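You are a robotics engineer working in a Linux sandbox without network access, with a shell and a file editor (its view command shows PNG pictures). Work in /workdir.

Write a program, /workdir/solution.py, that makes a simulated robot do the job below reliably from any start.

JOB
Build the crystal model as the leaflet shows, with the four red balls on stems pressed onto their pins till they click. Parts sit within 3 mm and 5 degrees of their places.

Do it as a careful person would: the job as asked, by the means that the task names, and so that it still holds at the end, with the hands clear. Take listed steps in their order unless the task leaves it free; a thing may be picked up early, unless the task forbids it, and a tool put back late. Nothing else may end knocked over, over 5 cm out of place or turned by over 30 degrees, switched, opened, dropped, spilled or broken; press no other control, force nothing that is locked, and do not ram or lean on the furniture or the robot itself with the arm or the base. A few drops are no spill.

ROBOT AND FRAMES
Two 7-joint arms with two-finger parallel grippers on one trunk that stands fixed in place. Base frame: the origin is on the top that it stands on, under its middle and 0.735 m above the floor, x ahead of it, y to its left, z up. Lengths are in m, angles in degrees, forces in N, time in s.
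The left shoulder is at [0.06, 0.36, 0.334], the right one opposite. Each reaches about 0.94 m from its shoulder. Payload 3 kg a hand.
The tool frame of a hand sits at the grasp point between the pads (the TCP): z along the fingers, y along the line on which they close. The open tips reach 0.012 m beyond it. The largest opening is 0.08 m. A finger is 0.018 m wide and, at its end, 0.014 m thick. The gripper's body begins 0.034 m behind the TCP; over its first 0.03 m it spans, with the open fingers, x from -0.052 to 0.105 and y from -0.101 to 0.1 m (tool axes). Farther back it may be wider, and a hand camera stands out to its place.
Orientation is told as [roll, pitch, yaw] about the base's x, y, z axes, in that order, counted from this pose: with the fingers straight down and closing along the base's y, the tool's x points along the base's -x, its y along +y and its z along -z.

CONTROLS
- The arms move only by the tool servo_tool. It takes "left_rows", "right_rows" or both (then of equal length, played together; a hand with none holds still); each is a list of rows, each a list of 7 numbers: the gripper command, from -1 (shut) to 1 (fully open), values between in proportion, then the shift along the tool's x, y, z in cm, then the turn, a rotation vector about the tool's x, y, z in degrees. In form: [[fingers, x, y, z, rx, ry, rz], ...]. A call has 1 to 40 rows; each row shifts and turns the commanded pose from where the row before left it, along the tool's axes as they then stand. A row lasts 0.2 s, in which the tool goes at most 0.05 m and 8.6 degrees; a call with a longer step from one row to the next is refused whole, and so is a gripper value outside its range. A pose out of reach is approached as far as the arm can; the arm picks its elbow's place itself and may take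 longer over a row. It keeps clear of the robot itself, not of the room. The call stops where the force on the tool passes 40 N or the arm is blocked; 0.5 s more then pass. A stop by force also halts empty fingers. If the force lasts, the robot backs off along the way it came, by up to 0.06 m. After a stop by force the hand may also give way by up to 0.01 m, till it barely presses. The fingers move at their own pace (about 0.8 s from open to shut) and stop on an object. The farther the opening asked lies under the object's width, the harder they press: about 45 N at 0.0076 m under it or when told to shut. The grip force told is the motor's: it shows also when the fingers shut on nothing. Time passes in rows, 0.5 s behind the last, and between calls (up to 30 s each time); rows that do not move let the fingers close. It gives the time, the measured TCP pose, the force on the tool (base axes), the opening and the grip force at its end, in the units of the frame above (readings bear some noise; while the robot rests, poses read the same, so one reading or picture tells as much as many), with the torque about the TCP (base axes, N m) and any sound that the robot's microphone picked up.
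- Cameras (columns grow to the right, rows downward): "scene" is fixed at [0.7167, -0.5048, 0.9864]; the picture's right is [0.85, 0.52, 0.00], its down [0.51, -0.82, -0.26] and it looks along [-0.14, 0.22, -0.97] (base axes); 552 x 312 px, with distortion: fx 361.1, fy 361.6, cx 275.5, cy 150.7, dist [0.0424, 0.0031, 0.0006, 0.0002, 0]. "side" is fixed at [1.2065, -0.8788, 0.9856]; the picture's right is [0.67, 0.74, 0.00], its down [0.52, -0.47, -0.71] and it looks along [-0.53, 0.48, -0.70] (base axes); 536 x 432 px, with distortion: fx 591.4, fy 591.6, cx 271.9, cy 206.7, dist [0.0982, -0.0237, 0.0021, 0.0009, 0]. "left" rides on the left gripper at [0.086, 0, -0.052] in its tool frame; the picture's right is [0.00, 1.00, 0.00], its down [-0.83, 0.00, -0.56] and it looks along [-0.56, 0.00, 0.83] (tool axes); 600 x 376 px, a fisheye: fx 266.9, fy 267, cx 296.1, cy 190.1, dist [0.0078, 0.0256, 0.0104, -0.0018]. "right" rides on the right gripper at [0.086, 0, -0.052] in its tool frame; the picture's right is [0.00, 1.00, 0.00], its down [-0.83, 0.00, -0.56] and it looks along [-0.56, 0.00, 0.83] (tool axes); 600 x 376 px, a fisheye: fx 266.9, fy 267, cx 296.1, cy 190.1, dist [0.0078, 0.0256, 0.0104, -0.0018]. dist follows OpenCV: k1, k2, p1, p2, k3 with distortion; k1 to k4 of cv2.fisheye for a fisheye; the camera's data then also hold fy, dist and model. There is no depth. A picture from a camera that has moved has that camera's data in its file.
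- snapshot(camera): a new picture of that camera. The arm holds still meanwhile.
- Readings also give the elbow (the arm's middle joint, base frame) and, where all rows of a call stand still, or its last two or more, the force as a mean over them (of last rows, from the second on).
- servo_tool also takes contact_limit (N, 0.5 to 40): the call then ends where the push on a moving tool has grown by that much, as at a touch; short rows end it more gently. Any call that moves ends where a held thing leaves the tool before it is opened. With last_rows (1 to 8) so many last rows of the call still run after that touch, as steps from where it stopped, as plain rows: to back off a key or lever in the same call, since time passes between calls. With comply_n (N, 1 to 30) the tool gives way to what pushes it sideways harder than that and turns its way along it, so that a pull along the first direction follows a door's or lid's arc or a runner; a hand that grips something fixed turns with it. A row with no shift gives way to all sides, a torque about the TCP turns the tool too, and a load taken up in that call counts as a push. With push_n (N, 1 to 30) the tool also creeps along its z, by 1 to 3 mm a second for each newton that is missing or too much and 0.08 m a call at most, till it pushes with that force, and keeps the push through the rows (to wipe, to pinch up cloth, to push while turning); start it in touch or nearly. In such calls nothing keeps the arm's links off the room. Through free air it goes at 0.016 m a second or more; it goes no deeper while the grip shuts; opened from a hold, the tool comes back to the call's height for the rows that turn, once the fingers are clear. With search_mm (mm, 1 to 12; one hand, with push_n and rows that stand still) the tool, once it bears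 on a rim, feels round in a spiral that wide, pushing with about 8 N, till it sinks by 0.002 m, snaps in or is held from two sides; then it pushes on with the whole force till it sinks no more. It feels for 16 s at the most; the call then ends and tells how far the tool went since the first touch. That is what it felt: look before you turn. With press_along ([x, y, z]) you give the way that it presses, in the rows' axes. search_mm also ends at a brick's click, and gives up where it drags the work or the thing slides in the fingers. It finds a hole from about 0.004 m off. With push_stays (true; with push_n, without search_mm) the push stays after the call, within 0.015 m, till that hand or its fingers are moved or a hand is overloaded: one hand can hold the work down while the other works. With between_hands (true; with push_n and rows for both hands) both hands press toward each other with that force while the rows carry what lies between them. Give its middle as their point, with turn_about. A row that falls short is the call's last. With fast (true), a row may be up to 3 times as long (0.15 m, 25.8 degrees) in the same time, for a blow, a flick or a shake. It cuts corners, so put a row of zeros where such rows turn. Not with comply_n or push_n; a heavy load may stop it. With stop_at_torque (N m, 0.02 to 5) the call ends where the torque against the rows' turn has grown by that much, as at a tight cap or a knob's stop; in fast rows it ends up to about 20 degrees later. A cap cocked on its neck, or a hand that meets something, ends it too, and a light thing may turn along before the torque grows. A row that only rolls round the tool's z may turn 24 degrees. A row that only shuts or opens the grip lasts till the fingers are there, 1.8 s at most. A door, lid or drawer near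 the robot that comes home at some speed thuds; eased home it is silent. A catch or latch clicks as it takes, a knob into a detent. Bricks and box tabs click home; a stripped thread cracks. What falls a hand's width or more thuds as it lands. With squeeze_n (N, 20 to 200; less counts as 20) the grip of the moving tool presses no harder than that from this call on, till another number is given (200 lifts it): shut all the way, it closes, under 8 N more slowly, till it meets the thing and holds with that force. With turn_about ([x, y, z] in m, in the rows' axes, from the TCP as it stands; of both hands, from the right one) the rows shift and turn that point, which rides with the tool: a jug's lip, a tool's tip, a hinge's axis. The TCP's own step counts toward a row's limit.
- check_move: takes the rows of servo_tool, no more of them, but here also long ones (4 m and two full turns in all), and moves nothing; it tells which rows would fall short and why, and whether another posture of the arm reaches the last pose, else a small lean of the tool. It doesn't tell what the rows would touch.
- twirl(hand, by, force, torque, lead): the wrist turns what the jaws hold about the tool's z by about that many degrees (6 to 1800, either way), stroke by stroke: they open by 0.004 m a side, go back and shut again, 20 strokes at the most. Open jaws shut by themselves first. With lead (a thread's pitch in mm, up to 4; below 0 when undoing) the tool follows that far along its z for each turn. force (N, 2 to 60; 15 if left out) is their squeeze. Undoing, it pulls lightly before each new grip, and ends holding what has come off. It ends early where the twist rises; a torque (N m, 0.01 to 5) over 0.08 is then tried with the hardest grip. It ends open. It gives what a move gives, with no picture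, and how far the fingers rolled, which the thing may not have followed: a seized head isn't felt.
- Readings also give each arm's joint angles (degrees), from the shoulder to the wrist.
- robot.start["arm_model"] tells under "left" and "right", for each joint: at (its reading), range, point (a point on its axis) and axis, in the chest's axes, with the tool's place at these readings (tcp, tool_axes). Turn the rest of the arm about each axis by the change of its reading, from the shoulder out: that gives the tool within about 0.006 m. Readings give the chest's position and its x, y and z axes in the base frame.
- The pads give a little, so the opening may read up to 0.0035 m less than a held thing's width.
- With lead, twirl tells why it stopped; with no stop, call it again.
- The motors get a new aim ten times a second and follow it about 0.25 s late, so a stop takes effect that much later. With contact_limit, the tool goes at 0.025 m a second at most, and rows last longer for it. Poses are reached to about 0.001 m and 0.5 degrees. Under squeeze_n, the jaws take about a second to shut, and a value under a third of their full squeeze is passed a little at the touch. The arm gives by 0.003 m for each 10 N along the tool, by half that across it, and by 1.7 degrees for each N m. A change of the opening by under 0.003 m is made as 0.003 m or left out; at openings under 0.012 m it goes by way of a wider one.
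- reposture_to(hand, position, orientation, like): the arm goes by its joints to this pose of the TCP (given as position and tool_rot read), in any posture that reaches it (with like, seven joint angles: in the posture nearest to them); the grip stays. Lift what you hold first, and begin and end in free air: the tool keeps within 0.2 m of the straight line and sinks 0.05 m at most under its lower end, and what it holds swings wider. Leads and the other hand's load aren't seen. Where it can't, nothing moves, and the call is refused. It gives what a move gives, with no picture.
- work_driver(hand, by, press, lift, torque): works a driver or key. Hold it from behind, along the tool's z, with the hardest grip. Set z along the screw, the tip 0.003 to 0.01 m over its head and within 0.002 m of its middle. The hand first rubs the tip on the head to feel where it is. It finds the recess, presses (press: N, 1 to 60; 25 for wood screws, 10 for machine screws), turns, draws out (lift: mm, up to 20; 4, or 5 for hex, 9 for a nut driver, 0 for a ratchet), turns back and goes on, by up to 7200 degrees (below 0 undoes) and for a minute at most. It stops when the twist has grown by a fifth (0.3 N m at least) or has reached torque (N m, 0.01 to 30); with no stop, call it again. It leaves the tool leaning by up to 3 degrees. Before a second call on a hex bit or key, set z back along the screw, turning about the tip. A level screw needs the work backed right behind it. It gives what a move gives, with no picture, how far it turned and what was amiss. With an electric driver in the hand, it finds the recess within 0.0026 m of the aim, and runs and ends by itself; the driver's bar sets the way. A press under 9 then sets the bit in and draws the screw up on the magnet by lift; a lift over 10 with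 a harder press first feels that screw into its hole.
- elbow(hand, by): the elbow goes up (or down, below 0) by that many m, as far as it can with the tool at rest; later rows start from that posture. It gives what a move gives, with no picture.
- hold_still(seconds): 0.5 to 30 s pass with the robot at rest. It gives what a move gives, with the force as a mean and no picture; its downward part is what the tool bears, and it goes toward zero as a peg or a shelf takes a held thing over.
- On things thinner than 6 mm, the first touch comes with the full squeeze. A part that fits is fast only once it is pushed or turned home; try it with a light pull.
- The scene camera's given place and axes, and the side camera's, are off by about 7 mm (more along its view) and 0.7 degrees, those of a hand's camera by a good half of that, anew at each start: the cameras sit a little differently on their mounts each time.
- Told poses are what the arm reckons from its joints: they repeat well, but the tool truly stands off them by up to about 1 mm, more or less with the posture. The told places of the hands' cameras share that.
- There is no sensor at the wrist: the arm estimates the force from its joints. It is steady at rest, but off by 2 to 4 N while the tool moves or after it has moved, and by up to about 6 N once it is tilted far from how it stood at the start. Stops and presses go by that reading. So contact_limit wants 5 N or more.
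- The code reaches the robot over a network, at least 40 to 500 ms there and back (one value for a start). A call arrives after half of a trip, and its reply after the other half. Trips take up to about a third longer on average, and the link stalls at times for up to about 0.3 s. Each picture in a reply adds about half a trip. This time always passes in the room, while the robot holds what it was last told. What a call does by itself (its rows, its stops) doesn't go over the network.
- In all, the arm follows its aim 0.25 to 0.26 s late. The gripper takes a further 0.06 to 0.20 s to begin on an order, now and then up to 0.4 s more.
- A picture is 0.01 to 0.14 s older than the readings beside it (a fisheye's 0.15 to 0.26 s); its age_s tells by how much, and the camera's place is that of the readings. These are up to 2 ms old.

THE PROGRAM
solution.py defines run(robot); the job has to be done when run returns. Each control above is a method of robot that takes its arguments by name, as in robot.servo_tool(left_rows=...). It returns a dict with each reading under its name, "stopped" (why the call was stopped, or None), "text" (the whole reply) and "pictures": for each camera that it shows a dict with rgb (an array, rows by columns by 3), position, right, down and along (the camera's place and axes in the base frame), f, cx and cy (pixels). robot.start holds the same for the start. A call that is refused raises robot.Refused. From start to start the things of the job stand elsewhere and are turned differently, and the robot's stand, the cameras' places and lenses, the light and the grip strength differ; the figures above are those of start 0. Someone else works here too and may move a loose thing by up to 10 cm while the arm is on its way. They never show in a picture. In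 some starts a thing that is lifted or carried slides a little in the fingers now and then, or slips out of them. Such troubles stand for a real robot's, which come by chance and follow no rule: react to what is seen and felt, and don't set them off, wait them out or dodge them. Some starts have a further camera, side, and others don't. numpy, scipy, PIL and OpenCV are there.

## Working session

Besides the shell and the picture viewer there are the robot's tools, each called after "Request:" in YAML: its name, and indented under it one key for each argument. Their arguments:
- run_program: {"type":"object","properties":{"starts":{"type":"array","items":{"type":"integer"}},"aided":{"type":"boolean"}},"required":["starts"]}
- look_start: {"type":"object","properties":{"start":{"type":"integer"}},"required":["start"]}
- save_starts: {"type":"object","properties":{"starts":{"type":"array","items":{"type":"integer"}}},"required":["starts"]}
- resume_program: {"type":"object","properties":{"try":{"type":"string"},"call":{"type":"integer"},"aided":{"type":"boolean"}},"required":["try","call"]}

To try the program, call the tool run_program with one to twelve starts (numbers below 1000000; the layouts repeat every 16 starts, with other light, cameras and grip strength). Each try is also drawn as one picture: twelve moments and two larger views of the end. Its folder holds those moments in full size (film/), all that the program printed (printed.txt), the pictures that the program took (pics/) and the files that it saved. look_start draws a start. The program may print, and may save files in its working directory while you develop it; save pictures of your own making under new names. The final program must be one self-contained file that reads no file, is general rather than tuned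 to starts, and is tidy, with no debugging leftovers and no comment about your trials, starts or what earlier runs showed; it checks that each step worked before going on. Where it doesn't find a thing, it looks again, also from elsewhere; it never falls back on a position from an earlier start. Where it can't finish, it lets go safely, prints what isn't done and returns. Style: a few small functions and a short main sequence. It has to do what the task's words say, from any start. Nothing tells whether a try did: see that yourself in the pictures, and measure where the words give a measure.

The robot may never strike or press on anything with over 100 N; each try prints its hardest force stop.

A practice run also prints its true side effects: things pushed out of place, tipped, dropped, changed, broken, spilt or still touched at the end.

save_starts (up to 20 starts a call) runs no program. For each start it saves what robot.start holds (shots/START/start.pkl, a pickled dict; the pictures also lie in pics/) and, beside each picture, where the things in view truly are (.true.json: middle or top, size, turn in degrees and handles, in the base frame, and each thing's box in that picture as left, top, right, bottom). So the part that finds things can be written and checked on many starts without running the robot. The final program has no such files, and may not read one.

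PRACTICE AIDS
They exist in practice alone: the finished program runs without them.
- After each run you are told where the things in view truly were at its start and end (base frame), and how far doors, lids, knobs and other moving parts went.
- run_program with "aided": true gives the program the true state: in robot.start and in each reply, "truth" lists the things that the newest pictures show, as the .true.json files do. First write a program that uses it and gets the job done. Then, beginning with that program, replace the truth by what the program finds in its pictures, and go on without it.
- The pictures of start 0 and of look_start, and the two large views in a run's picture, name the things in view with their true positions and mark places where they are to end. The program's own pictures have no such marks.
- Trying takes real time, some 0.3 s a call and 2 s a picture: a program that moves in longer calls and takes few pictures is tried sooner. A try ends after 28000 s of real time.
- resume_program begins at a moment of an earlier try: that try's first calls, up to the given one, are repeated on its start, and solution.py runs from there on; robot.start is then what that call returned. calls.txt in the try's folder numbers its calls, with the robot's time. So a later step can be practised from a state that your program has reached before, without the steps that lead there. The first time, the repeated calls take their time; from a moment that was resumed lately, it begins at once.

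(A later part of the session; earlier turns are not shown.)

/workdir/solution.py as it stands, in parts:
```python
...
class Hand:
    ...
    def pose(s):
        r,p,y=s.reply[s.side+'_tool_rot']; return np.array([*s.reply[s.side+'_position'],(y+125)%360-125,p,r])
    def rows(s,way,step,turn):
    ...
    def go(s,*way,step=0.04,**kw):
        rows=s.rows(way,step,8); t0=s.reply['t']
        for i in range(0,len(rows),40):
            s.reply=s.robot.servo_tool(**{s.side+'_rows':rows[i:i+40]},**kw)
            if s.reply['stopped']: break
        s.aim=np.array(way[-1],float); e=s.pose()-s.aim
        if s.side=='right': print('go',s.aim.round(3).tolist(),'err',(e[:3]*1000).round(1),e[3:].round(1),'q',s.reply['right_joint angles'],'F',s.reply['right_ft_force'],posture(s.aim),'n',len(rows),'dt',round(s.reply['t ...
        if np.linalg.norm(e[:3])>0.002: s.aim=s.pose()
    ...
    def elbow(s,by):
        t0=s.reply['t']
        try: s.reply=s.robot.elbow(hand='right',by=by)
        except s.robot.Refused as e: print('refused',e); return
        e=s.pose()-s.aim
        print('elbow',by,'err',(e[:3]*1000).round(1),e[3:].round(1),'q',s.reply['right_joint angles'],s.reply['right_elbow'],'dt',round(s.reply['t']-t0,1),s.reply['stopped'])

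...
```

```bash
cd /workdir && mkdir -p old && cp -r src old/src0 && cat > src/a_head.py <<'E'
"""Builds the crystal model of the leaflet with the right arm, guided by that hand's camera.

Lengths are in metres. A tool pose is (x, y, z, yaw, tilt, roll), with the angles in degrees.
"""
import heapq
from collections import namedtuple
from dataclasses import dataclass, field

import cv2
import numpy as np
from scipy import ndimage
from scipy.optimize import least_squares
from scipy.spatial.transform import Rotation

# ---------------------------------------------------------------- the kit

PLATE_HALF, PLATE_TOP, TRAY_TOP = 0.089, 0.022, 0.008
ROD_RADIUS, TUBE_RADIUS, STALK_RADIUS, BORE_RADIUS = 0.003, 0.007, 0.0066, 0.004

# A part's origin is where it is gripped. Its ball's centre, its top and its foot count from there along its axis.
Kind = namedtuple('Kind', 'name colour radius centre top foot width')
GREEN = Kind('green ball', 'green', 0.0205, 0.0, 0.019, -0.019, 0.041)
RED = Kind('red ball', 'red', 0.0155, 0.0, 0.0135, -0.0135, 0.031)
BLUE = Kind('blue ball', 'blue', 0.017, -0.0315, 0.010, -0.073, 0.014)
STEM = Kind('red ball on a stem', 'red', 0.0155, 0.0, 0.0155, -0.074, 0.031)
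TUBE = Kind('spacer tube', 'white', 0.0, 0.0, 0.014, -0.058, 0.014)

# A post is a rod or pin of the base plate: its place on the plate and the height of its tip.
Post = namedtuple('Post', 'x y tip')
CENTRE = [Post(0.0, 0.0, 0.1645)]
CORNERS = [Post(0.055 * x, 0.055 * y, 0.170) for x, y in ((1, 1), (-1, 1), (1, -1), (-1, -1))]
PINS = [Post(0.055 * x, 0.055 * y, 0.034) for x, y in ((0, 1), (1, 0), (-1, 0), (0, -1))]

# The leaflet's steps, in order: which part goes on which post, and the height at which its origin ends.
Slot = namedtuple('Slot', 'kind post height')
STEPS = [(RED, CENTRE, 0.041), (GREEN, CORNERS, 0.041), (BLUE, CENTRE, 0.1275), (STEM, PINS, 0.096),
         (TUBE, CORNERS, 0.118), (RED, CENTRE, 0.151), (GREEN, CORNERS, 0.151)]
SLOTS = [Slot(kind, post, height) for kind, posts, height in STEPS for post in posts]


class Setback(Exception):
    """A step did not go as planned."""


# ---------------------------------------------------------------- geometry

UP = np.array([0.0, 0.0, 1.0])
DOWN = np.diag([-1.0, 1.0, -1.0])


def length(v):
    return np.linalg.norm(v, axis=-1)


def unit(v):
    return v / (length(v)[..., None] + 1e-12)


def around(axis, count):
    """Unit vectors evenly spread round the axis."""
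    u = unit(np.cross(axis, [0.31, 0.87, 0.39]))
    angle = np.linspace(0, 2 * np.pi, count, endpoint=False)[:, None]
    return np.cos(angle) * u + np.sin(angle) * np.cross(axis, u)


def on_plate(plate, x, y, z):
    """Base-frame points for coordinates on the plate, whose pose is (x, y, angle in radians)."""
    c, s = np.cos(plate[2]), np.sin(plate[2])
    return np.stack(np.broadcast_arrays(plate[0] + c * x - s * y, plate[1] + s * x + c * y, z), -1)


def frame(pose):
    """The tool's axes, as columns."""
    return Rotation.from_euler('ZYX', pose[3:], degrees=True).as_matrix() @ DOWN


def wrapped(yaw):
    """The yaw within the turn that the wrist can make."""
    return (yaw + 130) % 360 - 130


def at_height(pose, z):
    return np.r_[pose[:2], z, pose[3:]]


def waypoints(poses, step, turn):
    """Poses along the straight pieces between the given ones, no more than a step and a turn apart."""
    way = [poses[0]]
    for goal in poses[1:]:
        change = goal - way[-1]
        count = int(max(length(change[:3]) / step, abs(change[3:]).sum() / turn)) + 1
        way.extend(np.linspace(way[-1], goal, count + 1)[1:])
    return way


@dataclass(eq=False)
class Part:
    kind: Kind
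    at: np.ndarray
    axis: np.ndarray

    def point(self, height):
        return self.at + np.multiply.outer(height, self.axis)

    def in_tool(self, pose):
        return Part(self.kind, (self.at - pose[:3]) @ frame(pose), self.axis @ frame(pose))

    def in_room(self, pose):
        return Part(self.kind, pose[:3] + frame(pose) @ self.at, frame(pose) @ self.axis)

    def spheres(self):
        """Rows of centre and radius that fill the part."""
        kind = self.kind
        shaft = self.point(np.linspace(kind.foot + TUBE_RADIUS, kind.top - TUBE_RADIUS, 12))
        return np.vstack([sized(shaft, TUBE_RADIUS), sized(self.point(kind.centre), kind.radius)])


def sized(points, radius):
    points = np.reshape(points, (-1, 3))
    return np.c_[points, np.broadcast_to(radius, len(points))]


E
cat > src/b_vision.py <<'E'
# ---------------------------------------------------------------- pictures and outline fitting

# Channel mixes that are high inside a thing and low outside it. White parts have none: any edge counts.
CONTRAST = {'green': (-0.5, 1, -0.5), 'red': (1, -1.6, 0.6), 'blue': (-0.5, -0.5, 1), 'dark': (-0.3, -0.4, -0.3)}


class View:
    """A picture of the hand's fisheye camera. The mount is the shift and turn of the camera from its told seat."""

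    def __init__(self, picture, mount):
        self.picture = picture
        self.rgb = picture['rgb'].astype(np.float32)
        self.light = 255 * (self.rgb / 255) ** 1.4
        self.focal = np.array([picture['f'], picture['fy']])
        self.middle = np.array([picture['cx'], picture['cy']])
        self.told = Rotation.from_matrix(np.array([picture[k] for k in ('right', 'down', 'along')]).T).as_matrix()
        self.seat(mount)

    def seat(self, mount):
        self.eye = self.picture['position'] + self.told @ mount[:3]
        self.axes = self.told @ Rotation.from_rotvec(mount[3:]).as_matrix()

    def stretch(self, angle):
        return np.polyval([*self.picture['dist'][::-1], 1], angle ** 2)

    def pixel(self, points):
        local = (points - self.eye) @ self.axes
        angle = np.minimum(np.arctan2(length(local[..., :2]), local[..., 2]), 1.5)[..., None]
        return self.middle + self.focal * unit(local[..., :2]) * angle * self.stretch(angle)

    def ray(self, pixels):
        flat = (pixels - self.middle) / self.focal
        angle = radius = length(flat)[..., None]
        for _ in range(8):
            angle = radius / self.stretch(angle)
        return np.concatenate([unit(flat) * np.sin(angle), np.cos(angle)], -1) @ self.axes.T

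    def shows(self, pixels):
        """Whether pixels lie in the lens's circle and above the strip that the gripper's body covers."""
        rows, columns = self.rgb.shape[:2]
        inside = (pixels > 3).all(-1) & (pixels < [columns - 4, rows - 14]).all(-1)
        return inside & (length((pixels - self.middle) / self.focal) < 1.1)

    def mask(self, colour):
        r, g, b = np.moveaxis(cv2.GaussianBlur(self.rgb, (0, 0), 0.6), -1, 0)
        return {'green': (g > 1.3 * r + 4) & (g > 1.15 * b + 4),
                'red': (r > 1.6 * g + 8) & (r > 1.5 * b) & (g < 1.5 * b + 12),
                'blue': (b > 1.3 * g + 6) & (b > 1.5 * r)}[colour]


def sample(image, pixels):
    if image.ndim == 3:
        return np.stack([sample(image[..., k], pixels) for k in range(3)], -1)
    return ndimage.map_coordinates(image, [pixels[..., 1], pixels[..., 0]], order=1, mode='nearest')


# An outline is a list of pieces: points, outward normals, which of the points can be seen, and the colour inside.

def ball_outline(kind, centre, eye):
    sight = unit(centre - eye)
    normals = around(sight, 48)
    sine = min(kind.radius / length(centre - eye), 0.9)
    return centre + kind.radius * (normals * np.sqrt(1 - sine ** 2) - sight * sine), normals, np.ones(48, bool), kind.colour


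def shaft_outline(part, low, high, radius, eye):
    side = unit(np.cross(part.axis, part.at - eye))
    normals = np.repeat([side, -side], 12, axis=0)
    points = part.point(np.tile(np.linspace(low, high, 12), 2)) + radius * normals
    return points, normals, np.ones(24, bool), 'blue' if part.kind is BLUE else 'white'


def end_outline(part, height, eye):
    """The half of a shaft's rim that stands against the background."""
    normals = around(part.axis, 24)
    points = part.point(height) + TUBE_RADIUS * normals
    facing = np.sign(height) * (eye - points) @ part.axis > 0
    near = (unit(eye - points) * normals).sum(1) > 0
    return points, normals, facing != near, 'blue' if part.kind is BLUE else 'white'


def bore_outline(part, height, eye):
    normals = around(part.axis, 16)
    points = part.point(height) + BORE_RADIUS * normals
    return points, normals, np.sign(height) * unit(eye - points) @ part.axis > 0.3, 'dark'


def part_outline(part, eye):
    kind, centre = part.kind, part.point(part.kind.centre)
    if kind is STEM:
        pieces = [shaft_outline(part, kind.foot + 0.002, -0.02, STALK_RADIUS, eye), end_outline(part, kind.foot, eye)]
    else:
        pieces = [bore_outline(part, kind.top, eye), bore_outline(part, kind.foot, eye)]
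    if kind in (TUBE, BLUE):
        pieces += [shaft_outline(part, kind.foot + 0.002, kind.top - 0.002, TUBE_RADIUS, eye),
                   end_outline(part, kind.top, eye), end_outline(part, kind.foot, eye)]
    if kind is TUBE:
        return pieces
    for points, _, seen, colour in pieces:
        sight = unit(points - eye)
        behind = (((points - centre) * sight).sum(1) > 0) | (colour == kind.colour)
        seen &= ~(behind & (length(np.cross(centre - eye, sight)) < kind.radius))
    return pieces + [ball_outline(kind, centre, eye)]


def plate_outline(plate, eye):
    """The plate against the table: a side's lower edge where that side is seen, else its upper edge."""
    pieces = []
    run = np.linspace(-0.92, 0.92, 32) * PLATE_HALF
    for x, y in ((1, 0), (0, 1), (-1, 0), (0, -1)):
        normal = on_plate((0, 0, plate[2]), x, y, 0.0)
        outside = (eye[:2] - plate[:2]) @ normal[:2] > PLATE_HALF
        points = on_plate(plate, x * PLATE_HALF + y * run, y * PLATE_HALF + x * run, 0.0 if outside else PLATE_TOP)
        pieces.append((points, np.tile(normal, (32, 1)), np.ones(32, bool), 'dark'))
    return pieces


def edge_profiles(view, piece, reach):
    """Edge strength along the picture normals of an outline piece, out to `reach` pixels either way."""
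    points, normals, seen, colour = piece
    pixels = view.pixel(points)
    ways = unit(view.pixel(points + 1e-4 * normals) - pixels)
    steps = np.arange(-reach - 1.25, reach + 1.3, 0.5)
    colours = sample(view.light, pixels[:, None] + ways[:, None] * steps[:, None])
    change = colours[:, :-3] - colours[:, 3:]
    strength = change @ CONTRAST[colour] if colour in CONTRAST else length(change) * 0.6
    return pixels, ways, seen & view.shows(pixels), strength / (colours.mean((1, 2))[:, None] + 45)


def find_edges(view, outline, reach):
    """For each outline point: the nearest strong edge, its normal, whether there is one, and whether it is in view."""
    found = []
    for piece in outline:
        pixels, ways, seen, strength = edge_profiles(view, piece, reach)
        offsets = (np.arange(strength.shape[1]) - (strength.shape[1] - 1) / 2) * 0.5
        best = (strength * (1 - 0.4 * (offsets / reach) ** 2))[:, 1:-1].argmax(1) + 1
        left, peak, right = (strength[np.arange(len(best)), best + k] for k in (-1, 0, 1))
        shift = offsets[best] + 0.25 * np.clip((right - left) / np.maximum(2 * peak - left - right, 1e-6), -2, 2)
        sharp = (peak > 0.045) & (peak > 0.97 * np.maximum(left, right))
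        found.append((pixels + ways * shift[:, None], ways, seen & sharp, seen))
    return [np.concatenate(column) for column in zip(*found)]


def edge_errors(view, outline, edges):
    targets, ways, found, _ = edges
    return ((view.pixel(np.concatenate([piece[0] for piece in outline])) - targets) * ways).sum(1)[found]


def fit_outline(outline_of, start, spread, views, reaches):
    """Moves the parameters until the outline lies on the pictures' edges. Gives them and the share that does."""
    values = np.array(start, float)
    for reach in reaches:
        edges = [find_edges(view, outline_of(values, view.eye), reach) for view in views]

        def errors(x):
            return [edge_errors(view, outline_of(x, view.eye), e) for view, e in zip(views, edges)]

        def costs(x):
            pixels = np.concatenate(errors(x))
            return np.r_[pixels / (1 + (4 * pixels / reach) ** 2) ** 0.45, (x - start) / spread]

        values = least_squares(costs, values, x_scale=spread, max_nfev=12).x
    close = sum((abs(error) < 1).sum() for error in errors(values))
    return values, close / max(sum(e[3].sum() for e in edges), 24)


def fit_part(part, views, shift, lean, reaches, axes=np.eye(3)):
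    """The part where the pictures show it. Shift (along the axes) and lean tell how far it may be from the guess."""
    u, v = around(part.axis, 4)[:2]

    def posed(x):
        return Part(part.kind, part.at + axes @ x[:3], unit(part.axis + x[3] * u + x[4] * v))

    spread = np.r_[np.broadcast_to(shift, 3), lean, lean]
    values, share = fit_outline(lambda x, eye: part_outline(posed(x), eye), np.zeros(5), spread, views, reaches)
    return posed(values), share


def fit_ball(kind, centre, views, reaches):
    return fit_outline(lambda x, eye: [ball_outline(kind, x, eye)], centre, np.full(3, 0.03), views, reaches)


def fit_plate(plate, views, reaches):
    return fit_outline(plate_outline, plate, np.array([0.003, 0.003, 0.02]), views, reaches)


E
cat > src/c_find.py <<'E'
# ---------------------------------------------------------------- finding things

Leaflet = namedtuple('Leaflet', 'foot axes left right length')


def ball_sights(view, kind, least_share):
    """Centres of the balls of a kind that one picture shows, their distances judged by their size."""
    patches = ndimage.binary_fill_holes(view.mask(kind.colour)).astype(np.uint8)
    depth = cv2.distanceTransform(patches, cv2.DIST_L2, cv2.DIST_MASK_PRECISE)
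    centres = []
    for row, column in np.argwhere((depth > 7) & (depth == ndimage.maximum_filter(depth, 15))):
        guess = view.eye + kind.radius * view.focal[0] / depth[row, column] * view.ray(np.array([column, row]))
        if -0.04 < guess[2] < 0.2 and all(length(guess - centre) > 0.015 for centre in centres):
            centre, share = fit_ball(kind, guess, [view], (4, 2))
            if share > least_share:
                centres.append(centre)
    return centres


def gather(sights, within):
    """Groups of (view, point, ...) sights that agree on a place, the largest first."""
    groups = []
    while sights:
        group = max(([b for b in sights if length(a[1] - b[1]) < within] for a in sights), key=len)
        groups.append(group)
        sights = [a for a in sights if not any(a is b for b in group)]
    return [group for group in groups if len(group) > 1]


def calibrate(views):
    """The camera's true seat on the hand: the one for which all pictures agree about the standing balls."""
    sights = []
    for kind in (GREEN, RED, STEM):
        height = TRAY_TOP - kind.foot
        for view in views:
            for centre in ball_sights(view, kind, 0.85):
                ray = unit(centre - view.eye)
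                if abs(centre[2] - height) < 0.02:
                    sights.append((view, view.eye + ray * (height - view.eye[2]) / ray[2], ray @ view.axes))
    groups = gather(sights, 0.025)
    if len(groups) < 5:
        raise Setback('too few balls are in sight to check the camera by')
    start = np.r_[np.zeros(6), np.ravel([group[0][1] for group in groups])]
    spread = np.r_[[0.005] * 3, [0.01] * 3, [0.05, 0.05, 0.0004] * len(groups)]

    def errors(x):
        for view in views:
            view.seat(x[:6])
        misses = [(unit(place - view.eye) @ view.axes - ray) / 0.0015
                  for place, group in zip(x[6:].reshape(-1, 3), groups) for view, _, ray in group]
        return np.concatenate([*misses, (x - start) / spread])

    best = least_squares(errors, start, loss='soft_l1', x_scale=0.001).x
    log('calib', len(sights), len(groups), best[:3] * 1000, np.degrees(best[3:6]), np.median(length(errors(best)[:-len(best)].reshape(-1, 3))) * 1.5)  #DEV
    return best[:6]


def find_balls(views, kind):
    """Centres of all balls of a kind's colour and size that several pictures agree on."""
    centres = []
    for group in gather([(view, centre) for view in views for centre in ball_sights(view, kind, 0.45)], 0.015):
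        centre, share = fit_ball(kind, np.median([c for _, c in group], axis=0), [view for view, _ in group], (4, 2))
        if share > 0.5 and all(length(centre - other) > 0.02 for other in centres):
            centres.append(centre)
    return centres


def table_grid(height, cell):
    """Points on a level plane over the part of the table that the arm works on."""
    x, y = np.meshgrid(np.arange(0.05, 1.1, cell), np.arange(-0.6, 0.1, cell))
    return np.stack([x, y, np.full_like(x, height)], -1)


def seen_from_above(view, image, grid):
    """The image laid on the grid, and where that is seen steeply enough to be of use."""
    pixels = view.pixel(grid)
    return sample(image, pixels), view.shows(pixels) & (unit(view.eye - grid)[..., 2] > 0.65)


def find_plate(views):
    """The pose of the dark square plate."""
    cell = 0.003
    grid = table_grid(PLATE_TOP, cell)
    dark, count = np.zeros(grid.shape[:2]), np.full(grid.shape[:2], 1e-6)
    for view in views:
        red, seen = seen_from_above(view, view.rgb[..., 0], grid)
        dark += seen * (red < 0.62 * np.percentile(view.rgb[..., 0], 85))
        count += seen
    x, y = np.meshgrid(*[np.arange(-48, 49) * cell] * 2)
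    guesses = []
    for angle in np.radians(np.arange(-44, 46, 2)):
        size = abs(on_plate((0, 0, -angle), x, y, 0.0)).max(-1)
        inner, rim = size < PLATE_HALF, abs(size - PLATE_HALF - 0.007) < 0.007
        score = cv2.filter2D(dark / count, -1, inner / inner.sum() - rim / rim.sum())
        guesses.append((score.max(), *grid.reshape(-1, 3)[score.argmax(), :2], angle))
    plate, share = fit_plate(np.array(max(guesses)[1:]), views, (8, 4, 2))
    log('plate', plate[:2] * 1000, np.degrees(plate[2]), share)  #DEV
    if share < 0.3:
        raise Setback('the base plate is not in sight')
    return plate


def find_standing_tubes(views):
    """Upright tubes, by the dark bore in the white ring of their tops."""
    grid = table_grid(TRAY_TOP + TUBE.top - TUBE.foot, 0.001)
    ring = cv2.circle(np.zeros((13, 13), np.uint8), (6, 6), 5, 1)
    score = np.zeros(grid.shape[:2])
    for view in views:
        light, seen = seen_from_above(view, view.rgb.min(-1), grid)
        rim = cv2.erode(light, ring)
        score += seen * cv2.dilate(np.maximum(rim - light, 0) / (rim + 60), np.ones((3, 3)))
    score = cv2.GaussianBlur(score, (0, 0), 1)
    tubes = []
    for place in grid[(score > 0.7) & (score == ndimage.maximum_filter(score, 15))]:
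        near = [view for view in views if unit(view.eye - place)[2] > 0.65]
        tube, share = fit_part(Part(TUBE, place - TUBE.top * UP, UP), near, (0.002, 0.002, 1e-5), 1e-4, (3, 2))
        log('   tube', place * 1000, score[length(grid - place) < 1e-6], share)  #DEV
        if share > 0.4:
            tubes.append(tube)
    return tubes


def matched_points(views):
    """Points in the room, from features that successive pictures share."""
    sift, points = cv2.SIFT_create(), []
    features = [(view, *sift.detectAndCompute(view.picture['rgb'], None)) for view in views]
    for (first, spots, marks), (second, other_spots, other_marks) in zip(features, features[1:]):
        for match, rival in cv2.BFMatcher().knnMatch(marks, other_marks, k=2):
            if match.distance < 0.8 * rival.distance:
                one = first.ray(np.array(spots[match.queryIdx].pt))
                two = second.ray(np.array(other_spots[match.trainIdx].pt))
                ways = np.array([one, -two, unit(np.cross(one, two))]).T
                distance, _, miss = np.linalg.lstsq(ways, second.eye - first.eye, rcond=None)[0]
                if distance > 0.12 and abs(miss) < 0.003 and one @ two < 0.99:
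                    points.append(first.eye + distance * one)
    return np.reshape(points, (-1, 3))


def find_leaflet(views, plate):
    """The leaning card near the plate: a point on its foot, its axes (along, up its slope, normal) and its extent."""
    points = matched_points(views)
    points = points[(length(points[:, :2] - plate[:2]) < 0.45) & (abs(points[:, 2] - 0.16) < 0.15)]
    best, random = [], np.random.default_rng(0)
    for _ in range(2000 if len(points) > 15 else 0):
        a, b, c = points[random.choice(len(points), 3, replace=False)]
        normal = unit(np.cross(b - a, c - a))
        inliers = points[abs((points - a) @ normal) < 0.003]
        if 0.2 < abs(normal[2]) < 0.85 and len(inliers) > len(best):
            best = inliers
    if len(best) < 15:
        raise Setback('the leaflet is not in sight')
    middle = best.mean(0)
    normal = np.linalg.svd(best - middle)[2][2]
    normal *= np.sign(normal[2])
    along = unit(np.cross(UP, normal))
    slope = np.cross(normal, along)
    foot = middle - slope * middle[2] / slope[2]
    sideways, upward = ((best - foot) @ np.array([along, slope]).T).T
    log('leaflet', len(best), foot, normal, sideways.min(), sideways.max(), upward.max())  #DEV
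    return Leaflet(foot, np.array([along, slope, normal]), sideways.min() - 0.03, sideways.max() + 0.03, upward.max() + 0.03)


def on_leaflet(leaflet, point):
    """Whether the point is on or behind the card, as its printed balls are."""
    sideways, _, out = leaflet.axes @ (point - leaflet.foot)
    return leaflet.left < sideways < leaflet.right and out < 0.005


def find_parts(views, leaflet):
    parts = find_standing_tubes(views)
    for kind in (GREEN, RED, BLUE):
        for centre in find_balls(views, kind):
            log('  ', kind.name, centre * 1000)  #DEV
            for option in (kind, STEM) if kind is RED else (kind,):
                if abs(centre[2] - (TRAY_TOP + option.centre - option.foot)) < 0.004:
                    parts.append(Part(option, np.r_[centre[:2], TRAY_TOP - option.foot], UP))
    return [part for part in parts if not on_leaflet(leaflet, part.at)]


E
cat > src/d_plan.py <<'E'
# ---------------------------------------------------------------- the arm's shape, and planning

SHOULDER = np.array([0.06, -0.36, 0.334])
UPPER_ARM, FOREARM = 0.3266, 0.3928
LEAST_ROOM, AMPLE_ROOM = 0.003, 0.010
GRASP_PLAY, RELEASE_PLAY, HOVER = 0.016, 0.008, 0.06

# The hand's body, rear body, bracket, camera, strut, handle and last link as boxes: x, y and z limits in the tool frame.
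HAND_BOXES = np.array([[-22, 22, -104, 104, -50, -34], [-30, 30, -104, 104, -105, -50], [-52, -20, -17, 17, -81, -43],
                       [76, 112, -14, 14, -82, -47], [25, 85, -8, 8, -96, -62], [-32, 32, -85, 0, -150, -110],
                       [-44, 44, -44, 44, -260, -105]]) / 1000
FINGER_BOXES = np.array([[-10, 10, 0, 15, -8, 12], [-10, 10, 0, 26, -34, -8]]) / 1000
# Spheres of the wrist and forearm: from the wrist back along the forearm, along its hinge, toward the hand; radius.
ARM_SPHERES = np.array([[0, 0, 0, 56], [0, 75, 0, 56], [0, 10, 45, 56], [60, 92, 0, 35], [100, 86, 0, 35], [140, 80, 0, 35],
                        [180, 50, 0, 50], [220, 0, 0, 60], [270, 0, 0, 60], [320, 0, 0, 60]]) / 1000
OWN_BASE = np.array([[*SHOULDER[:2], z, 0.0985 if z < 0.14 else 0.07] for z in np.arange(0.01, 0.38, 0.02)])


@dataclass
class Scene:
    """What is known about the table."""
    plate: np.ndarray
    leaflet: Leaflet
    loose: list
    built: list = field(default_factory=list)
    pegs: list = field(default_factory=list)

    def seated(self, slot):
        return Part(slot.kind, on_plate(self.plate, slot.post.x, slot.post.y, slot.height), UP)

    def obstacles(self, without=None):
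        """Rows of centre and radius that stand for everything the arm must not touch."""
        side, card = np.linspace(-PLATE_HALF, PLATE_HALF, 11), self.leaflet
        sideways, upward = np.meshgrid(np.arange(card.left, card.right, 0.018), np.arange(0, card.length, 0.018))
        rows = [OWN_BASE, sized(on_plate(self.plate, *np.meshgrid(side, side), PLATE_TOP), 0.001), sized(self.pegs, 0.004),
                sized(card.foot + sideways[..., None] * card.axes[0] + upward[..., None] * card.axes[1], 0.004)]
        for post in CENTRE + CORNERS + PINS:
            rows.append(sized(on_plate(self.plate, post.x, post.y, np.arange(post.tip - 0.002, PLATE_TOP, -0.006)), ROD_RADIUS))
        parts = [part for part in self.loose if part is not without] + [self.seated(slot) for slot in self.built]
        return np.vstack(rows + [part.spheres() for part in parts])


def azimuth(point):
    return np.degrees(np.arctan2(*(point[:2] - SHOULDER[:2])[::-1]))


def arm_shape(pose):
    """The wrist's and forearm's spheres with the elbow up, and how much reach is to spare."""
    x, y, z = frame(pose).T
    turns = np.radians(np.arange(-110, 201, 2))[:, None]
    links = -np.cos(turns) * x - np.sin(turns) * y
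    wrists, hinges = pose[:3] - 0.207 * z - 0.088 * links, np.cross(links, z)
    spans, lines = length(wrists - SHOULDER), unit(wrists - SHOULDER)
    bend = np.arccos(np.clip((FOREARM ** 2 + spans ** 2 - UPPER_ARM ** 2) / (2 * FOREARM * spans), -1, 1))[:, None] + 0.212
    lefts = unit(np.cross(UP, lines))
    forearms = lines * np.cos(bend) - np.cross(lines, lefts) * np.sin(bend)
    facing = (hinges * lefts).sum(1)
    misfit = abs((forearms * hinges).sum(1)) + ((links * forearms).sum(1) < -0.3) + (facing < -0.3)
    k = (misfit - 0.02 * facing).argmin()
    centres = wrists[k] + ARM_SPHERES[:, :3] @ [-forearms[k], hinges[k], links[k]]
    spare = min(UPPER_ARM + FOREARM + 0.001 - spans[k], spans[k] - 0.213) if misfit[k] < 0.04 else -1
    return sized(centres, ARM_SPHERES[:, 3]), spare


def room(pose, opening, obstacles, load=None, floor=TRAY_TOP):
    """The least distance that the hand, the arm and a carried part keep from the obstacles and from the reach's end."""
    spheres, spare = arm_shape(pose)
    if spare < 0:
        return spare
    if load:
        spheres = np.vstack([spheres, load.in_room(pose).spheres()])
    fingers = FINGER_BOXES + np.array([0, 0, 1, 1, 0, 0]) * opening / 2
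    boxes = np.vstack([HAND_BOXES, fingers, fingers * [1, 1, -1, -1, 1, 1]]).reshape(-1, 3, 2)
    middles, halves, axes = boxes.mean(2), np.ptp(boxes, axis=2) / 2, frame(pose)
    local = (obstacles[:, None, :3] - pose[:3]) @ axes
    hand = length(np.maximum(abs(local - middles) - halves, 0)) - obstacles[:, 3:]
    arm = length(obstacles[:, None, :3] - spheres[:, :3]) - obstacles[:, 3:] - spheres[:, 3]
    lowest = min((pose[2] + middles @ axes[2] - halves @ abs(axes[2])).min(), (spheres[:, 2] - spheres[:, 3]).min())
    return min(spare, hand.min(), arm.min(), lowest - floor)


def tightness(distance):
    """The cost of keeping only that distance."""
    return np.inf if distance < LEAST_ROOM else (400 * max(AMPLE_ROOM - distance, 0)) ** 2


def holding_upright(grip, place, yaw):
    """The tool pose that holds the gripped part upright with its origin at the place."""
    x, y, z = DOWN @ grip.axis
    pose = np.r_[0, 0, 0, wrapped(yaw), np.degrees([-np.arcsin(x), np.arctan2(y, z)])]
    return np.r_[place - frame(pose) @ grip.at, pose[3:]]


def entry_height(slot):
    """The height of a part's origin when its foot is level with the post's tip."""
    return slot.post.tip - slot.kind.foot


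def plan_setting(scene, slot, grip, near_yaw):
    """The cost, the yaw and the height of the release for putting the gripped part on its post."""
    obstacles, place = scene.obstacles(), scene.seated(slot).at
    opening, threaded = slot.kind.width + RELEASE_PLAY, max(slot.height, slot.post.tip - 0.008)
    options = [(np.inf, 0.0, 0.0)]
    for yaw in wrapped(np.degrees(scene.plate[2]) + np.arange(0, 360, 15)):
        def room_at(z):
            return room(holding_upright(grip, np.r_[place[:2], z], yaw), opening, obstacles)

        least = room_at(threaded)
        if least >= LEAST_ROOM:
            least = min(least, *map(room_at, np.linspace(threaded, 0.2 - slot.kind.foot, 7)[1:]))
            release = threaded
            while release > slot.height and room_at(max(release - 0.005, slot.height)) >= min(least, 0.007):
                release = max(release - 0.005, slot.height)
            options.append((tightness(least) + 30 * (release - slot.height) + 0.004 * abs(yaw - near_yaw), yaw, release))
    return min(options)


def grasp_options(scene, kind):
    """Tool poses for taking a loose part of the kind, each with a first cost. Some stop short of the part's middle."""
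    for part in [part for part in scene.loose if part.kind is kind]:
        remoteness = 10 * abs(length(part.at[:2] - SHOULDER[:2]) - 0.5)
        for yaw in wrapped(azimuth(part.at) + np.arange(0, 360, 15)):
            for tilt in (0, 10, 20, 30, 35, 40, 45, 50, 55, 60, 70):
                pose = np.r_[part.at, yaw, tilt, 0]
                ahead = np.r_[frame(pose) @ [0.42, 0, 0.91], 0, 0, 0]
                for short, cost in ((0, 0), (0.005, 5), (0.009, 13)):
                    yield cost + remoteness + 0.1 * tilt + 0.002 * abs(yaw - 45), part, pose - short * ahead


def plan_grasps(scene, slot):
    """Yields a loose part for the slot and the pose to take it in, the best first."""
    queue = [(cost, order, False, part, pose) for order, (cost, part, pose) in enumerate(grasp_options(scene, slot.kind))]
    heapq.heapify(queue)
    obstacles, settings = {part: scene.obstacles(part) for part in scene.loose}, {}
    while queue:
        cost, order, checked, part, pose = heapq.heappop(queue)
        if checked:
            log('  plan', slot.kind.name, part.at * 1000, pose[3:], 'short', length(part.at - pose[:3]) * 1000, 'cost', cost, 'room', 1000 * room(pose, slot.kind.width + GRASP_PLAY, obstacles[part]))  #DEV
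            yield part, pose
            continue
        least = 1
        for lift in (0, 0.015, 0.035, HOVER, 0.1, 0.15):
            if least >= LEAST_ROOM:
                least = min(least, room(at_height(pose, pose[2] + lift), slot.kind.width + GRASP_PLAY, obstacles[part]))
        if least >= LEAST_ROOM:
            grip = part.in_tool(pose)
            key = tuple(np.round(np.r_[grip.at * 10, grip.axis], 2))
            if key not in settings:
                settings[key] = plan_setting(scene, slot, grip, 45)[0]
            if np.isfinite(settings[key]):
                heapq.heappush(queue, (cost + tightness(least) + settings[key], order, True, part, pose))


def turning_place(pose):
    """The pose moved to a distance from the shoulder at which the hand can turn freely."""
    out = pose[:2] - SHOULDER[:2]
    return np.r_[SHOULDER[:2] + unit(out) * np.clip(length(out), 0.36, 0.72), pose[2:]]


def route(scene, start, goal, opening, load=None, lowest=0.21):
    """Poses that lead up from the start, across at the lowest clear height and down to the goal."""
    obstacles = scene.obstacles()
    for height in lowest + np.arange(0, 0.16, 0.02):
        across = [at_height(pose, height) for pose in (start, turning_place(start), turning_place(goal), goal)]
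        if all(not 0 <= room(pose, opening, obstacles, load) < 0.015 for pose in waypoints(across[1:3], 0.02, 10)):
            break
    return across + [goal]


E
cat > src/e_hand.py <<'E'
# ---------------------------------------------------------------- moving and looking

TOUCH = 8


class Hand:
    """One arm. Rows count from the pose it was last told to take, so that aim is kept track of."""

    def __init__(self, robot, side):
        self.robot, self.side, self.reply = robot, side, robot.start
        self.aim, self.opening, self.mount = self.pose, 0.08, np.zeros(6)

    def read(self, name):
        return self.reply[f'{self.side}_{name}']

    @property
    def pose(self):
        roll, tilt, yaw = self.read('tool_rot')
        return np.array([*self.read('position'), wrapped(yaw), tilt, roll])

    def rows(self, poses):
        fingers = self.opening / 0.04 - 1
        return [[fingers, *(100 * (b[:3] - a[:3]) @ frame(a)).tolist(),
                 *Rotation.from_matrix(frame(a).T @ frame(b)).as_rotvec(degrees=True).tolist()]
                for a, b in zip(poses, poses[1:])]

    def play(self, poses, **options):
        """Follows the poses and comes to rest. Tells whether it got to the last one."""
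        rows = self.rows(poses + [poses[-1]] * 2)
        for first in range(0, len(rows), 40):
            self.reply = self.robot.servo_tool(**{f'{self.side}_rows': rows[first:first + 40]}, **options)
            if self.reply['stopped']:
                break
        miss = self.pose - poses[-1]
        arrived = not self.reply['stopped'] and length(miss[:3]) < 0.004 and length(miss[3:]) < 2
        self.aim = poses[-1] + miss / 2 if arrived else self.pose
        if not arrived or self.reply.get('heard'): log('    move', poses[-1][:3] * 1000, poses[-1][3:], 'miss', miss[:3] * 1000, miss[3:], self.reply['stopped'], self.reply.get('heard'), self.read('ft_force'), self.read('joint angles'))  #DEV
        return arrived

    def move(self, *way, step=0.04):
        if not self.play(waypoints([self.aim, *way], step, 8)):
            raise Setback(f"the arm did not get where it was sent ({self.reply['stopped'] or 'out of reach'})")

    def feel(self, goal):
        """Goes slowly to the goal. Tells whether it got there without touching anything."""
        return self.play(waypoints([self.aim, goal], 0.005, 2), contact_limit=TOUCH)

    def reaches(self, *way):
        reply = self.robot.check_move(**{f'{self.side}_rows': self.rows(waypoints([self.aim, *way], 0.2, 45))})
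        if f'{self.side} hand would fall short' in reply: log('    short:', reply[f'{self.side} hand would fall short'][:150])  #DEV
        return f'{self.side} hand would fall short' not in reply

    def set_fingers(self, opening):
        self.opening = opening
        self.play([self.aim] * 2)

    def holds(self, kind):
        return self.opening == 0 and abs(self.read('finger_gap') - kind.width + 0.001) < 0.003

    def raise_elbow(self):
        """Undoes the sideways drift of the elbow, which the plan takes to be straight above the arm's line."""
        joints = list(self.read('joint angles'))
        if abs(joints[2]) > 25:
            joints[0], joints[2] = float(azimuth(self.aim)), 0.0
            try:
                self.reply = self.robot.reposture_to(hand=self.side, position=self.aim[:3].tolist(),
                                                     orientation=self.aim[:2:-1].tolist(), like=joints)
            except self.robot.Refused:
                self.reply = self.robot.elbow(hand=self.side, by=0.3)
            self.aim = self.pose

    def look(self):
        return View(self.robot.snapshot(camera=self.side)['pictures'][self.side], self.mount)


E
cat > src/f_job.py <<'E'
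# ---------------------------------------------------------------- the job

SAFE_HEIGHT = 0.28
LOOKOUTS = np.array([(0.34, -0.27, 0.27, 0, 34, 0), (0.60, -0.27, 0.25, 0, 0, 0), (0.62, -0.25, 0.30, 90, 0, 0),
                     (0.47, -0.25, 0.30, 90, 0, 0), (0.34, -0.25, 0.28, 90, 34, 0), (0.55, -0.23, 0.30, 90, 34, 0),
                     (0.72, -0.23, 0.28, 90, 34, 0), (0.76, -0.27, 0.26, 180, 30, 0), (0.55, -0.27, 0.26, 180, 0, 0),
                     (0.38, -0.27, 0.25, 180, 0, 0)])


def park_left_arm(robot):
    left = Hand(robot, 'left')
    left.move(at_height(left.aim, max(left.aim[2], 0.42)), np.array([0.40, 0.30, 0.45, 0, 0, 0]))


def withdraw(hand):
    """Straight up, and over to where the hand is clear of everything."""
    above = at_height(hand.aim, max(hand.aim[2], SAFE_HEIGHT))
    hand.move(above, turning_place(above))


def look_around(hand):
    withdraw(hand)
    views = []
    for pose in LOOKOUTS:
        hand.move(pose)
        views.append(hand.look())
    return views


def first_survey(hand):
    views = look_around(hand)
    hand.mount = calibrate(views)
    for view in views:
        view.seat(hand.mount)
    plate = find_plate(views)
    leaflet = find_leaflet(views, plate)
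    return Scene(plate, leaflet, find_parts(views, leaflet))


def survey_again(hand, scene):
    views = look_around(hand)
    scene.plate = find_plate(views)
    built = [scene.seated(slot) for slot in scene.built]
    scene.loose = [part for part in find_parts(views, scene.leaflet) if all(length(part.at - b.at) > 0.01 for b in built)]


def approach(hand, scene, slot):
    """Brings the open hand over a loose part that it can take. Gives the part and the pose to take it in."""
    for _, (part, pose) in zip(range(12), plan_grasps(scene, slot)):
        hand.opening = slot.kind.width + GRASP_PLAY
        hand.move(*route(scene, hand.aim, pose, hand.opening, lowest=SAFE_HEIGHT)[:3])
        hand.raise_elbow()
        way = [at_height(pose, 0.24), at_height(pose, pose[2] + HOVER)]
        if hand.reaches(*way, pose):
            hand.move(*way)
            return part, pose
    raise Setback(f'no {slot.kind.name} is where the hand can take it')


def measure_grip(hand, view, grip):
    """Where the part sits between the fingers."""
    if not hand.holds(grip.kind):
        raise Setback(f'the {grip.kind.name} is not in the fingers')
    pose = hand.pose
    part, share = fit_part(grip.in_room(pose), [view], (0.002, 0.001, 0.002), 0.02, (8, 4, 2), frame(pose))
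    found = part.in_tool(pose)
    log('    grip', found.at * 1000, 'axis', np.degrees(np.cross(grip.axis, found.axis)), 'share', share, 'gap', hand.read('finger_gap') * 1000); draw(view, 'grip', part_outline(part, view.eye))  #DEV
    return found


def pick(hand, scene, slot):
    """Takes a loose part for the slot and lifts it. Gives the part as it sits in the tool's frame."""
    planned, pose = approach(hand, scene, slot)
    view = hand.look()
    part, share = fit_part(planned, [view], (0.003, 0.003, 1e-4), 1e-4, (8, 4, 2))
    log('    hover', (part.at - planned.at) * 1000, 'share', share, 'q', hand.read('joint angles')); draw(view, 'hover', part_outline(part, view.eye))  #DEV
    if share < 0.35 or length(part.at - planned.at) > 0.005:
        raise Setback(f'the {slot.kind.name} is no longer where it was')
    pose = pose + np.r_[part.at - planned.at, 0, 0, 0]
    hand.move(at_height(pose, pose[2] + 0.035))
    if not hand.feel(pose):
        raise Setback(f'the hand touched something on its way to the {slot.kind.name}')
    hand.set_fingers(0)
    grip = part.in_tool(hand.pose)
    log('    shut', grip.at * 1000, hand.read('ft_force'))  #DEV
    grip.at[1] = 0
    scene.loose.remove(planned)
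    scene.pegs.append(np.r_[part.at[:2], TRAY_TOP + 0.008])
    hand.move(at_height(hand.aim, hand.aim[2] + 0.025), step=0.005)
    hand.move(at_height(hand.aim, hand.aim[2] + 0.035))
    return measure_grip(hand, hand.look(), grip)


def line_up(hand, scene, slot, grip, yaw, height):
    """Brings the part upright over its post, its origin at the height, until a picture shows it there."""
    for _ in range(4):
        view = hand.look()
        grip = measure_grip(hand, view, grip)
        plate, share = fit_plate(scene.plate, [view], (5, 3, 2))
        log('    plate', (plate - scene.plate)[:2] * 1000, np.degrees(plate - scene.plate)[2], 'share', share); draw(view, 'plate', plate_outline(plate, view.eye) + rods_outline(plate, view.eye), True)  #DEV
        if share > 0.3:
            scene.plate = plate
        goal = holding_upright(grip, np.r_[scene.seated(slot).at[:2], height], yaw)
        miss = goal - hand.pose
        log('    miss', miss[:3] * 1000, miss[3:])  #DEV
        hand.move(goal, step=0.01)
        if length(miss[:3]) < 0.003 and length(miss[3:]) < 2:
            break
    return grip


def press_home(hand, slot):
    """Presses the stem down in small steps until it clicks, and eases off again."""
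    start, rest = hand.aim, hand.read('ft_force')[2]
    for depth in np.arange(0.002, 0.02, 0.002):
        hand.move(at_height(start, start[2] - depth), step=0.001)
        clicked = any(sound in str(hand.reply.get('heard')) for sound in ('snap', 'click'))
        log('    press', depth * 1000, hand.read('ft_force'), hand.reply.get('heard'))  #DEV
        if clicked or hand.read('ft_force')[2] - rest > 30:
            break
    hand.move(at_height(start, start[2] - 0.002), step=0.002)
    return clicked


def place(hand, scene, slot, grip):
    """Carries the part to its post, lowers it on and lets go."""
    cost, yaw, release = plan_setting(scene, slot, grip, hand.aim[3])
    log('  setting', cost, yaw, release)  #DEV
    if not np.isfinite(cost):
        raise Setback(f'the {slot.kind.name} cannot be put on as it is held')
    above = 0.185 - slot.kind.foot

    def over_post(height):
        return holding_upright(grip, np.r_[scene.seated(slot).at[:2], height], yaw)

    hand.move(*route(scene, hand.aim, over_post(above), slot.kind.width, grip))
    for attempt in range(4):
        grip = line_up(hand, scene, slot, grip, yaw, above)
        if slot.kind is STEM:
            hand.feel(over_post(entry_height(slot) + 0.012))
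            grip = line_up(hand, scene, slot, grip, yaw, entry_height(slot) + 0.012)
        hand.feel(over_post(release + 0.001))
        height = grip.in_room(hand.pose).at[2]
        log('    down to', height * 1000, 'of', release * 1000, hand.read('ft_force'))  #DEV
        if height < release + 0.004 and (slot.kind is not STEM or press_home(hand, slot)):
            view = hand.look(); measure_grip(hand, view, grip); draw(view, 'down', rods_outline(scene.plate, view.eye), True)  #DEV
            hand.set_fingers(slot.kind.width + RELEASE_PLAY)
            return
        hand.move(over_post(above), step=0.01)
    raise Setback(f'the {slot.kind.name} did not go on its post')


def fill(hand, scene, slot):
    for attempt in range(4):
        try:
            if attempt:
                survey_again(hand, scene)
            place(hand, scene, slot, pick(hand, scene, slot))
            scene.built.append(slot)
            return
        except Setback as setback:
            print(setback)
            hand.robot.snapshot(camera='scene')  #DEV
            if hand.holds(slot.kind):
                raise
    raise Setback('gave up')


def run(robot):
    hand = Hand(robot, 'right')
    try:
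        park_left_arm(robot)
        scene = first_survey(hand)
        for slot in SLOTS:
            log('==', len(scene.built), slot.kind.name, slot.post, 't', hand.reply['t'])  #DEV
            fill(hand, scene, slot)
        withdraw(hand)
    except Setback as setback:
        print('Not done:', setback)
    robot.snapshot(camera='scene'); finish()  #DEV
E
cat > src/z_dev.py <<'E'


import time as _time
_LOG, _SHOTS, _T0 = open('log.txt', 'w'), [], _time.time()
def log(*a):
    def f(x):
        if isinstance(x, (np.ndarray, list)) and len(x) and not isinstance(x[0], str): return '[' + ' '.join('%.1f' % v if abs(v) >= 1 or v == 0 else '%.2f' % v for v in np.ravel(x)) + ']'
        return '%.3g' % x if isinstance(x, float) else str(x)
    _LOG.write(' '.join(map(f, a)) + '\n'); _LOG.flush()
def rods_outline(plate, eye):
    out = []
    for post in CENTRE + CORNERS + PINS:
        rod = Part(TUBE, on_plate(plate, post.x, post.y, post.tip), UP)
        out.append(shaft_outline(rod, max(PLATE_TOP - post.tip, -0.1), 0, ROD_RADIUS, eye))
    return out
def draw(view, tag, outline, again=False):
    if not (again and _SHOTS):
        _SHOTS.append(cv2.resize(view.picture['rgb'][..., ::-1], None, fx=2, fy=2, interpolation=cv2.INTER_CUBIC)); log('      #%d' % len(_SHOTS), tag)
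        if len(_SHOTS) > 1: _SHOTS[-2] = None
    im = _SHOTS[-1]
    for pts, _, seen, _ in outline:
        for p in view.pixel(pts)[seen]: cv2.circle(im, tuple(np.round((p * 2 + 0.5) * 8).astype(int).tolist()), 8, (255, 0, 255), -1, cv2.LINE_AA, 3)
    cv2.imwrite('o%03d.jpg' % len(_SHOTS), im)
def finish():
    log('real time', _time.time() - _T0, 'cpu', _time.process_time()); print('\n' * 25)
E
cat > dev/build.py <<'E'
import glob,sys,re
final=len(sys.argv)>1 and sys.argv[1]=='final'
s=''.join(open(f).read() for f in sorted(glob.glob('/workdir/src/*.py')) if not(final and 'z_dev' in f))
if final: s=''.join(l for l in s.splitlines(True) if '#DEV' not in l).rstrip()+'\n'
open('/workdir/solution.py','w').write(s); compile(s,'solution.py','exec'); print(len(s.splitlines()),'lines')
E
cat > dev/t3.py <<'E'
import pickle,sys,time,os,glob
os.chdir('/workdir/tmp')
exec(''.join(open(f).read() for f in sorted(glob.glob('/workdir/src/*.py'))))
_LOG=sys.stdout
def load(run,i):
    r=pickle.load(open(f'{run}/snap{i:03d}.pkl','rb')); return r['pictures']['right']
for s in sys.argv[1:]:
    run=f'/workdir/runs/005_start{s}'; print('=====',s); t=time.time()
    if not os.path.exists(f'scene{s}.pkl'):
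        V=[View(load(run,i),np.zeros(6)) for i in range(10)]
        m=calibrate(V); [v.seat(m) for v in V]; P=find_plate(V); L=find_leaflet(V,P); parts=find_parts(V,L); print(len(parts),time.time()-t)
        pickle.dump((P,tuple(L),[(p.kind.name,p.at) for p in parts]),open(f'scene{s}.pkl','wb'))
    P,L,pp=pickle.load(open(f'scene{s}.pkl','rb')); K={k.name:k for k in(GREEN,RED,BLUE,STEM,TUBE)}
    sc=Scene(P,Leaflet(*L),[Part(K[n],a,UP) for n,a in pp])
    for slot in SLOTS:
        t=time.time()
        try: part,pose=next(plan_grasps(sc,slot))
        except StopIteration: print('NONE',slot); continue
        sc.loose.remove(part); sc.pegs.append(np.r_[part.at[:2],0.016]); g=part.in_tool(pose)
        c,yaw,rel=plan_setting(sc,slot,g,pose[3])
        w=route(sc,pose,holding_upright(g,np.r_[sc.seated(slot).at[:2],0.185-slot.kind.foot],yaw),slot.kind.width,g)
        log('      set',c,yaw,rel*1000,'h',w[0][2],'t',time.time()-t); sc.built.append(slot)
E
python3 dev/build.py && python3 dev/t3.py 5 2>&1 | cut -c1-150
```

```text
936 lines
===== 5
calib 96 14 [1.5 0.22 -3.6] [0.07 0.04 0.12] 0.778
plate [549.0 -240.8] -0.023 0.878
leaflet 453 [0.55 -0.12 0.0] [-0.04 -0.87 0.50] -0.184 0.205 0.277
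   tube [168.0 -361.0 80.0] [1.2] 0.698
   tube [217.0 -360.0 80.0] [1.5] 0.793
   tube [315.0 -358.0 80.0] [2.2] 0.792
   tube [364.0 -357.0 80.0] [2.5] 0.805
   green ball [712.6 -361.8 26.4]
   green ball [720.4 -290.3 26.5]
   green ball [784.4 -369.8 26.3]
   green ball [792.0 -298.1 26.5]
   green ball [863.7 -305.8 26.4]
   green ball [935.1 -313.6 26.8]
   green ball [855.9 -377.5 26.4]
   green ball [927.6 -385.4 26.5]
   red ball [359.1 -277.9 82.5]
   red ball [232.5 -279.8 82.7]
   red ball [295.7 -278.9 82.5]
   red ball [728.2 -218.5 21.1]
   red ball [169.2 -280.8 83.0]
   red ball [800.1 -226.2 20.9]
   blue ball [265.2 -359.4 49.8]
19 11.656622648239136
  plan red ball [728.2 -218.5 21.5] [42.0 0.0 0.0] short 5.01 cost 12.3 room 6.05
      set 2.97 15 136 h 0.21 t 1.74
  plan green ball [712.6 -361.8 27.0] [44.8 0.0 0.0] short 0 cost 6.15 room 7
      set 3.18 45 147 h 0.21 t 2.86
  plan green ball [720.4 -290.3 27.0] [51.0 0.0 0.0] short 0 cost 6.27 room 7
      set 3.2 45 147 h 0.21 t 2.6
  plan green ball [784.4 -369.8 27.0] [44.2 0.0 0.0] short 0 cost 6.87 room 7
      set 3.18 45 147 h 0.21 t 2.53
  plan green ball [792.0 -298.1 27.0] [49.8 0.0 0.0] short 0 cost 6.98 room 7
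      set 3.2 45 147 h 0.21 t 2.39
  plan blue ball [265.2 -359.4 81.0] [30.2 30.0 0.0] short 0 cost 7.52 room 11.8
      set 1.48 -0.023 152 h 0.27 t 0.676
  plan red ball on a stem [359.1 -277.9 82.0] [45.4 0.0 0.0] short 0 cost 4.65 room 13.7
      set 2.7 45 96 h 0.21 t 0.534
  plan red ball on a stem [295.7 -278.9 82.0] [49.0 50.0 0.0] short 0 cost 9.66 room 12.5
      set 2.16 -0.023 96 h 0.27 t 1.13
NONE Slot(kind=Kind(name='red ball on a stem', colour='red', radius=0.0155, centre=0.0, top=0.0155, foot=-0.074, width=0.031), post=Post(x=-0.055, y=0
  plan red ball on a stem [232.5 -279.8 82.0] [39.9 50.0 0.0] short 0 cost 10.6 room 18.1
      set 2.48 -90 96 h 0.21 t 0.79
  plan spacer tube [363.6 -357.7 66.0] [45.4 10.0 0.0] short 0 cost 4.47 room 16.6
      set 1.51 45 147 h 0.25 t 1.08
  plan spacer tube [314.5 -358.5 66.0] [45.3 20.0 0.0] short 0 cost 5.97 room 22.7
      set 1.51 45 147 h 0.25 t 1.27
  plan spacer tube [216.5 -360.0 66.0] [0.01 40.0 0.0] short 0 cost 8.97 room 11.6
      set 1.21 -0.023 137 h 0.25 t 1.23
  plan spacer tube [167.4 -360.8 66.0] [-0.42 70.0 0.0] short 9.02 cost 30.4 room 4.27
      set 0.998 -90 118 h 0.25 t 0.665
  plan red ball [800.1 -226.2 21.5] [40.2 0.0 0.0] short 5.01 cost 10 room 6.05
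      set 0.0189 45 151 h 0.21 t 1.05
  plan green ball [855.9 -377.5 27.0] [43.7 0.0 0.0] short 0 cost 6.57 room 5.25
      set 0.00495 45 151 h 0.21 t 1.48
  plan green ball [863.7 -305.8 27.0] [123.9 10.0 0.0] short 0 cost 7.53 room 5.45
      set 0.0155 120 151 h 0.21 t 1.6
  plan green ball [927.6 -385.4 27.0] [208.3 45.0 0.0] short 0 cost 15.6 room 3.44
      set 0.0666 225 151 h 0.21 t 1.8
  plan green ball [935.1 -313.6 27.0] [183.0 30.0 0.0] short 5.01 cost 14.2 room 6.5
      set 0.0422 180 152 h 0.21 t 1.78
```

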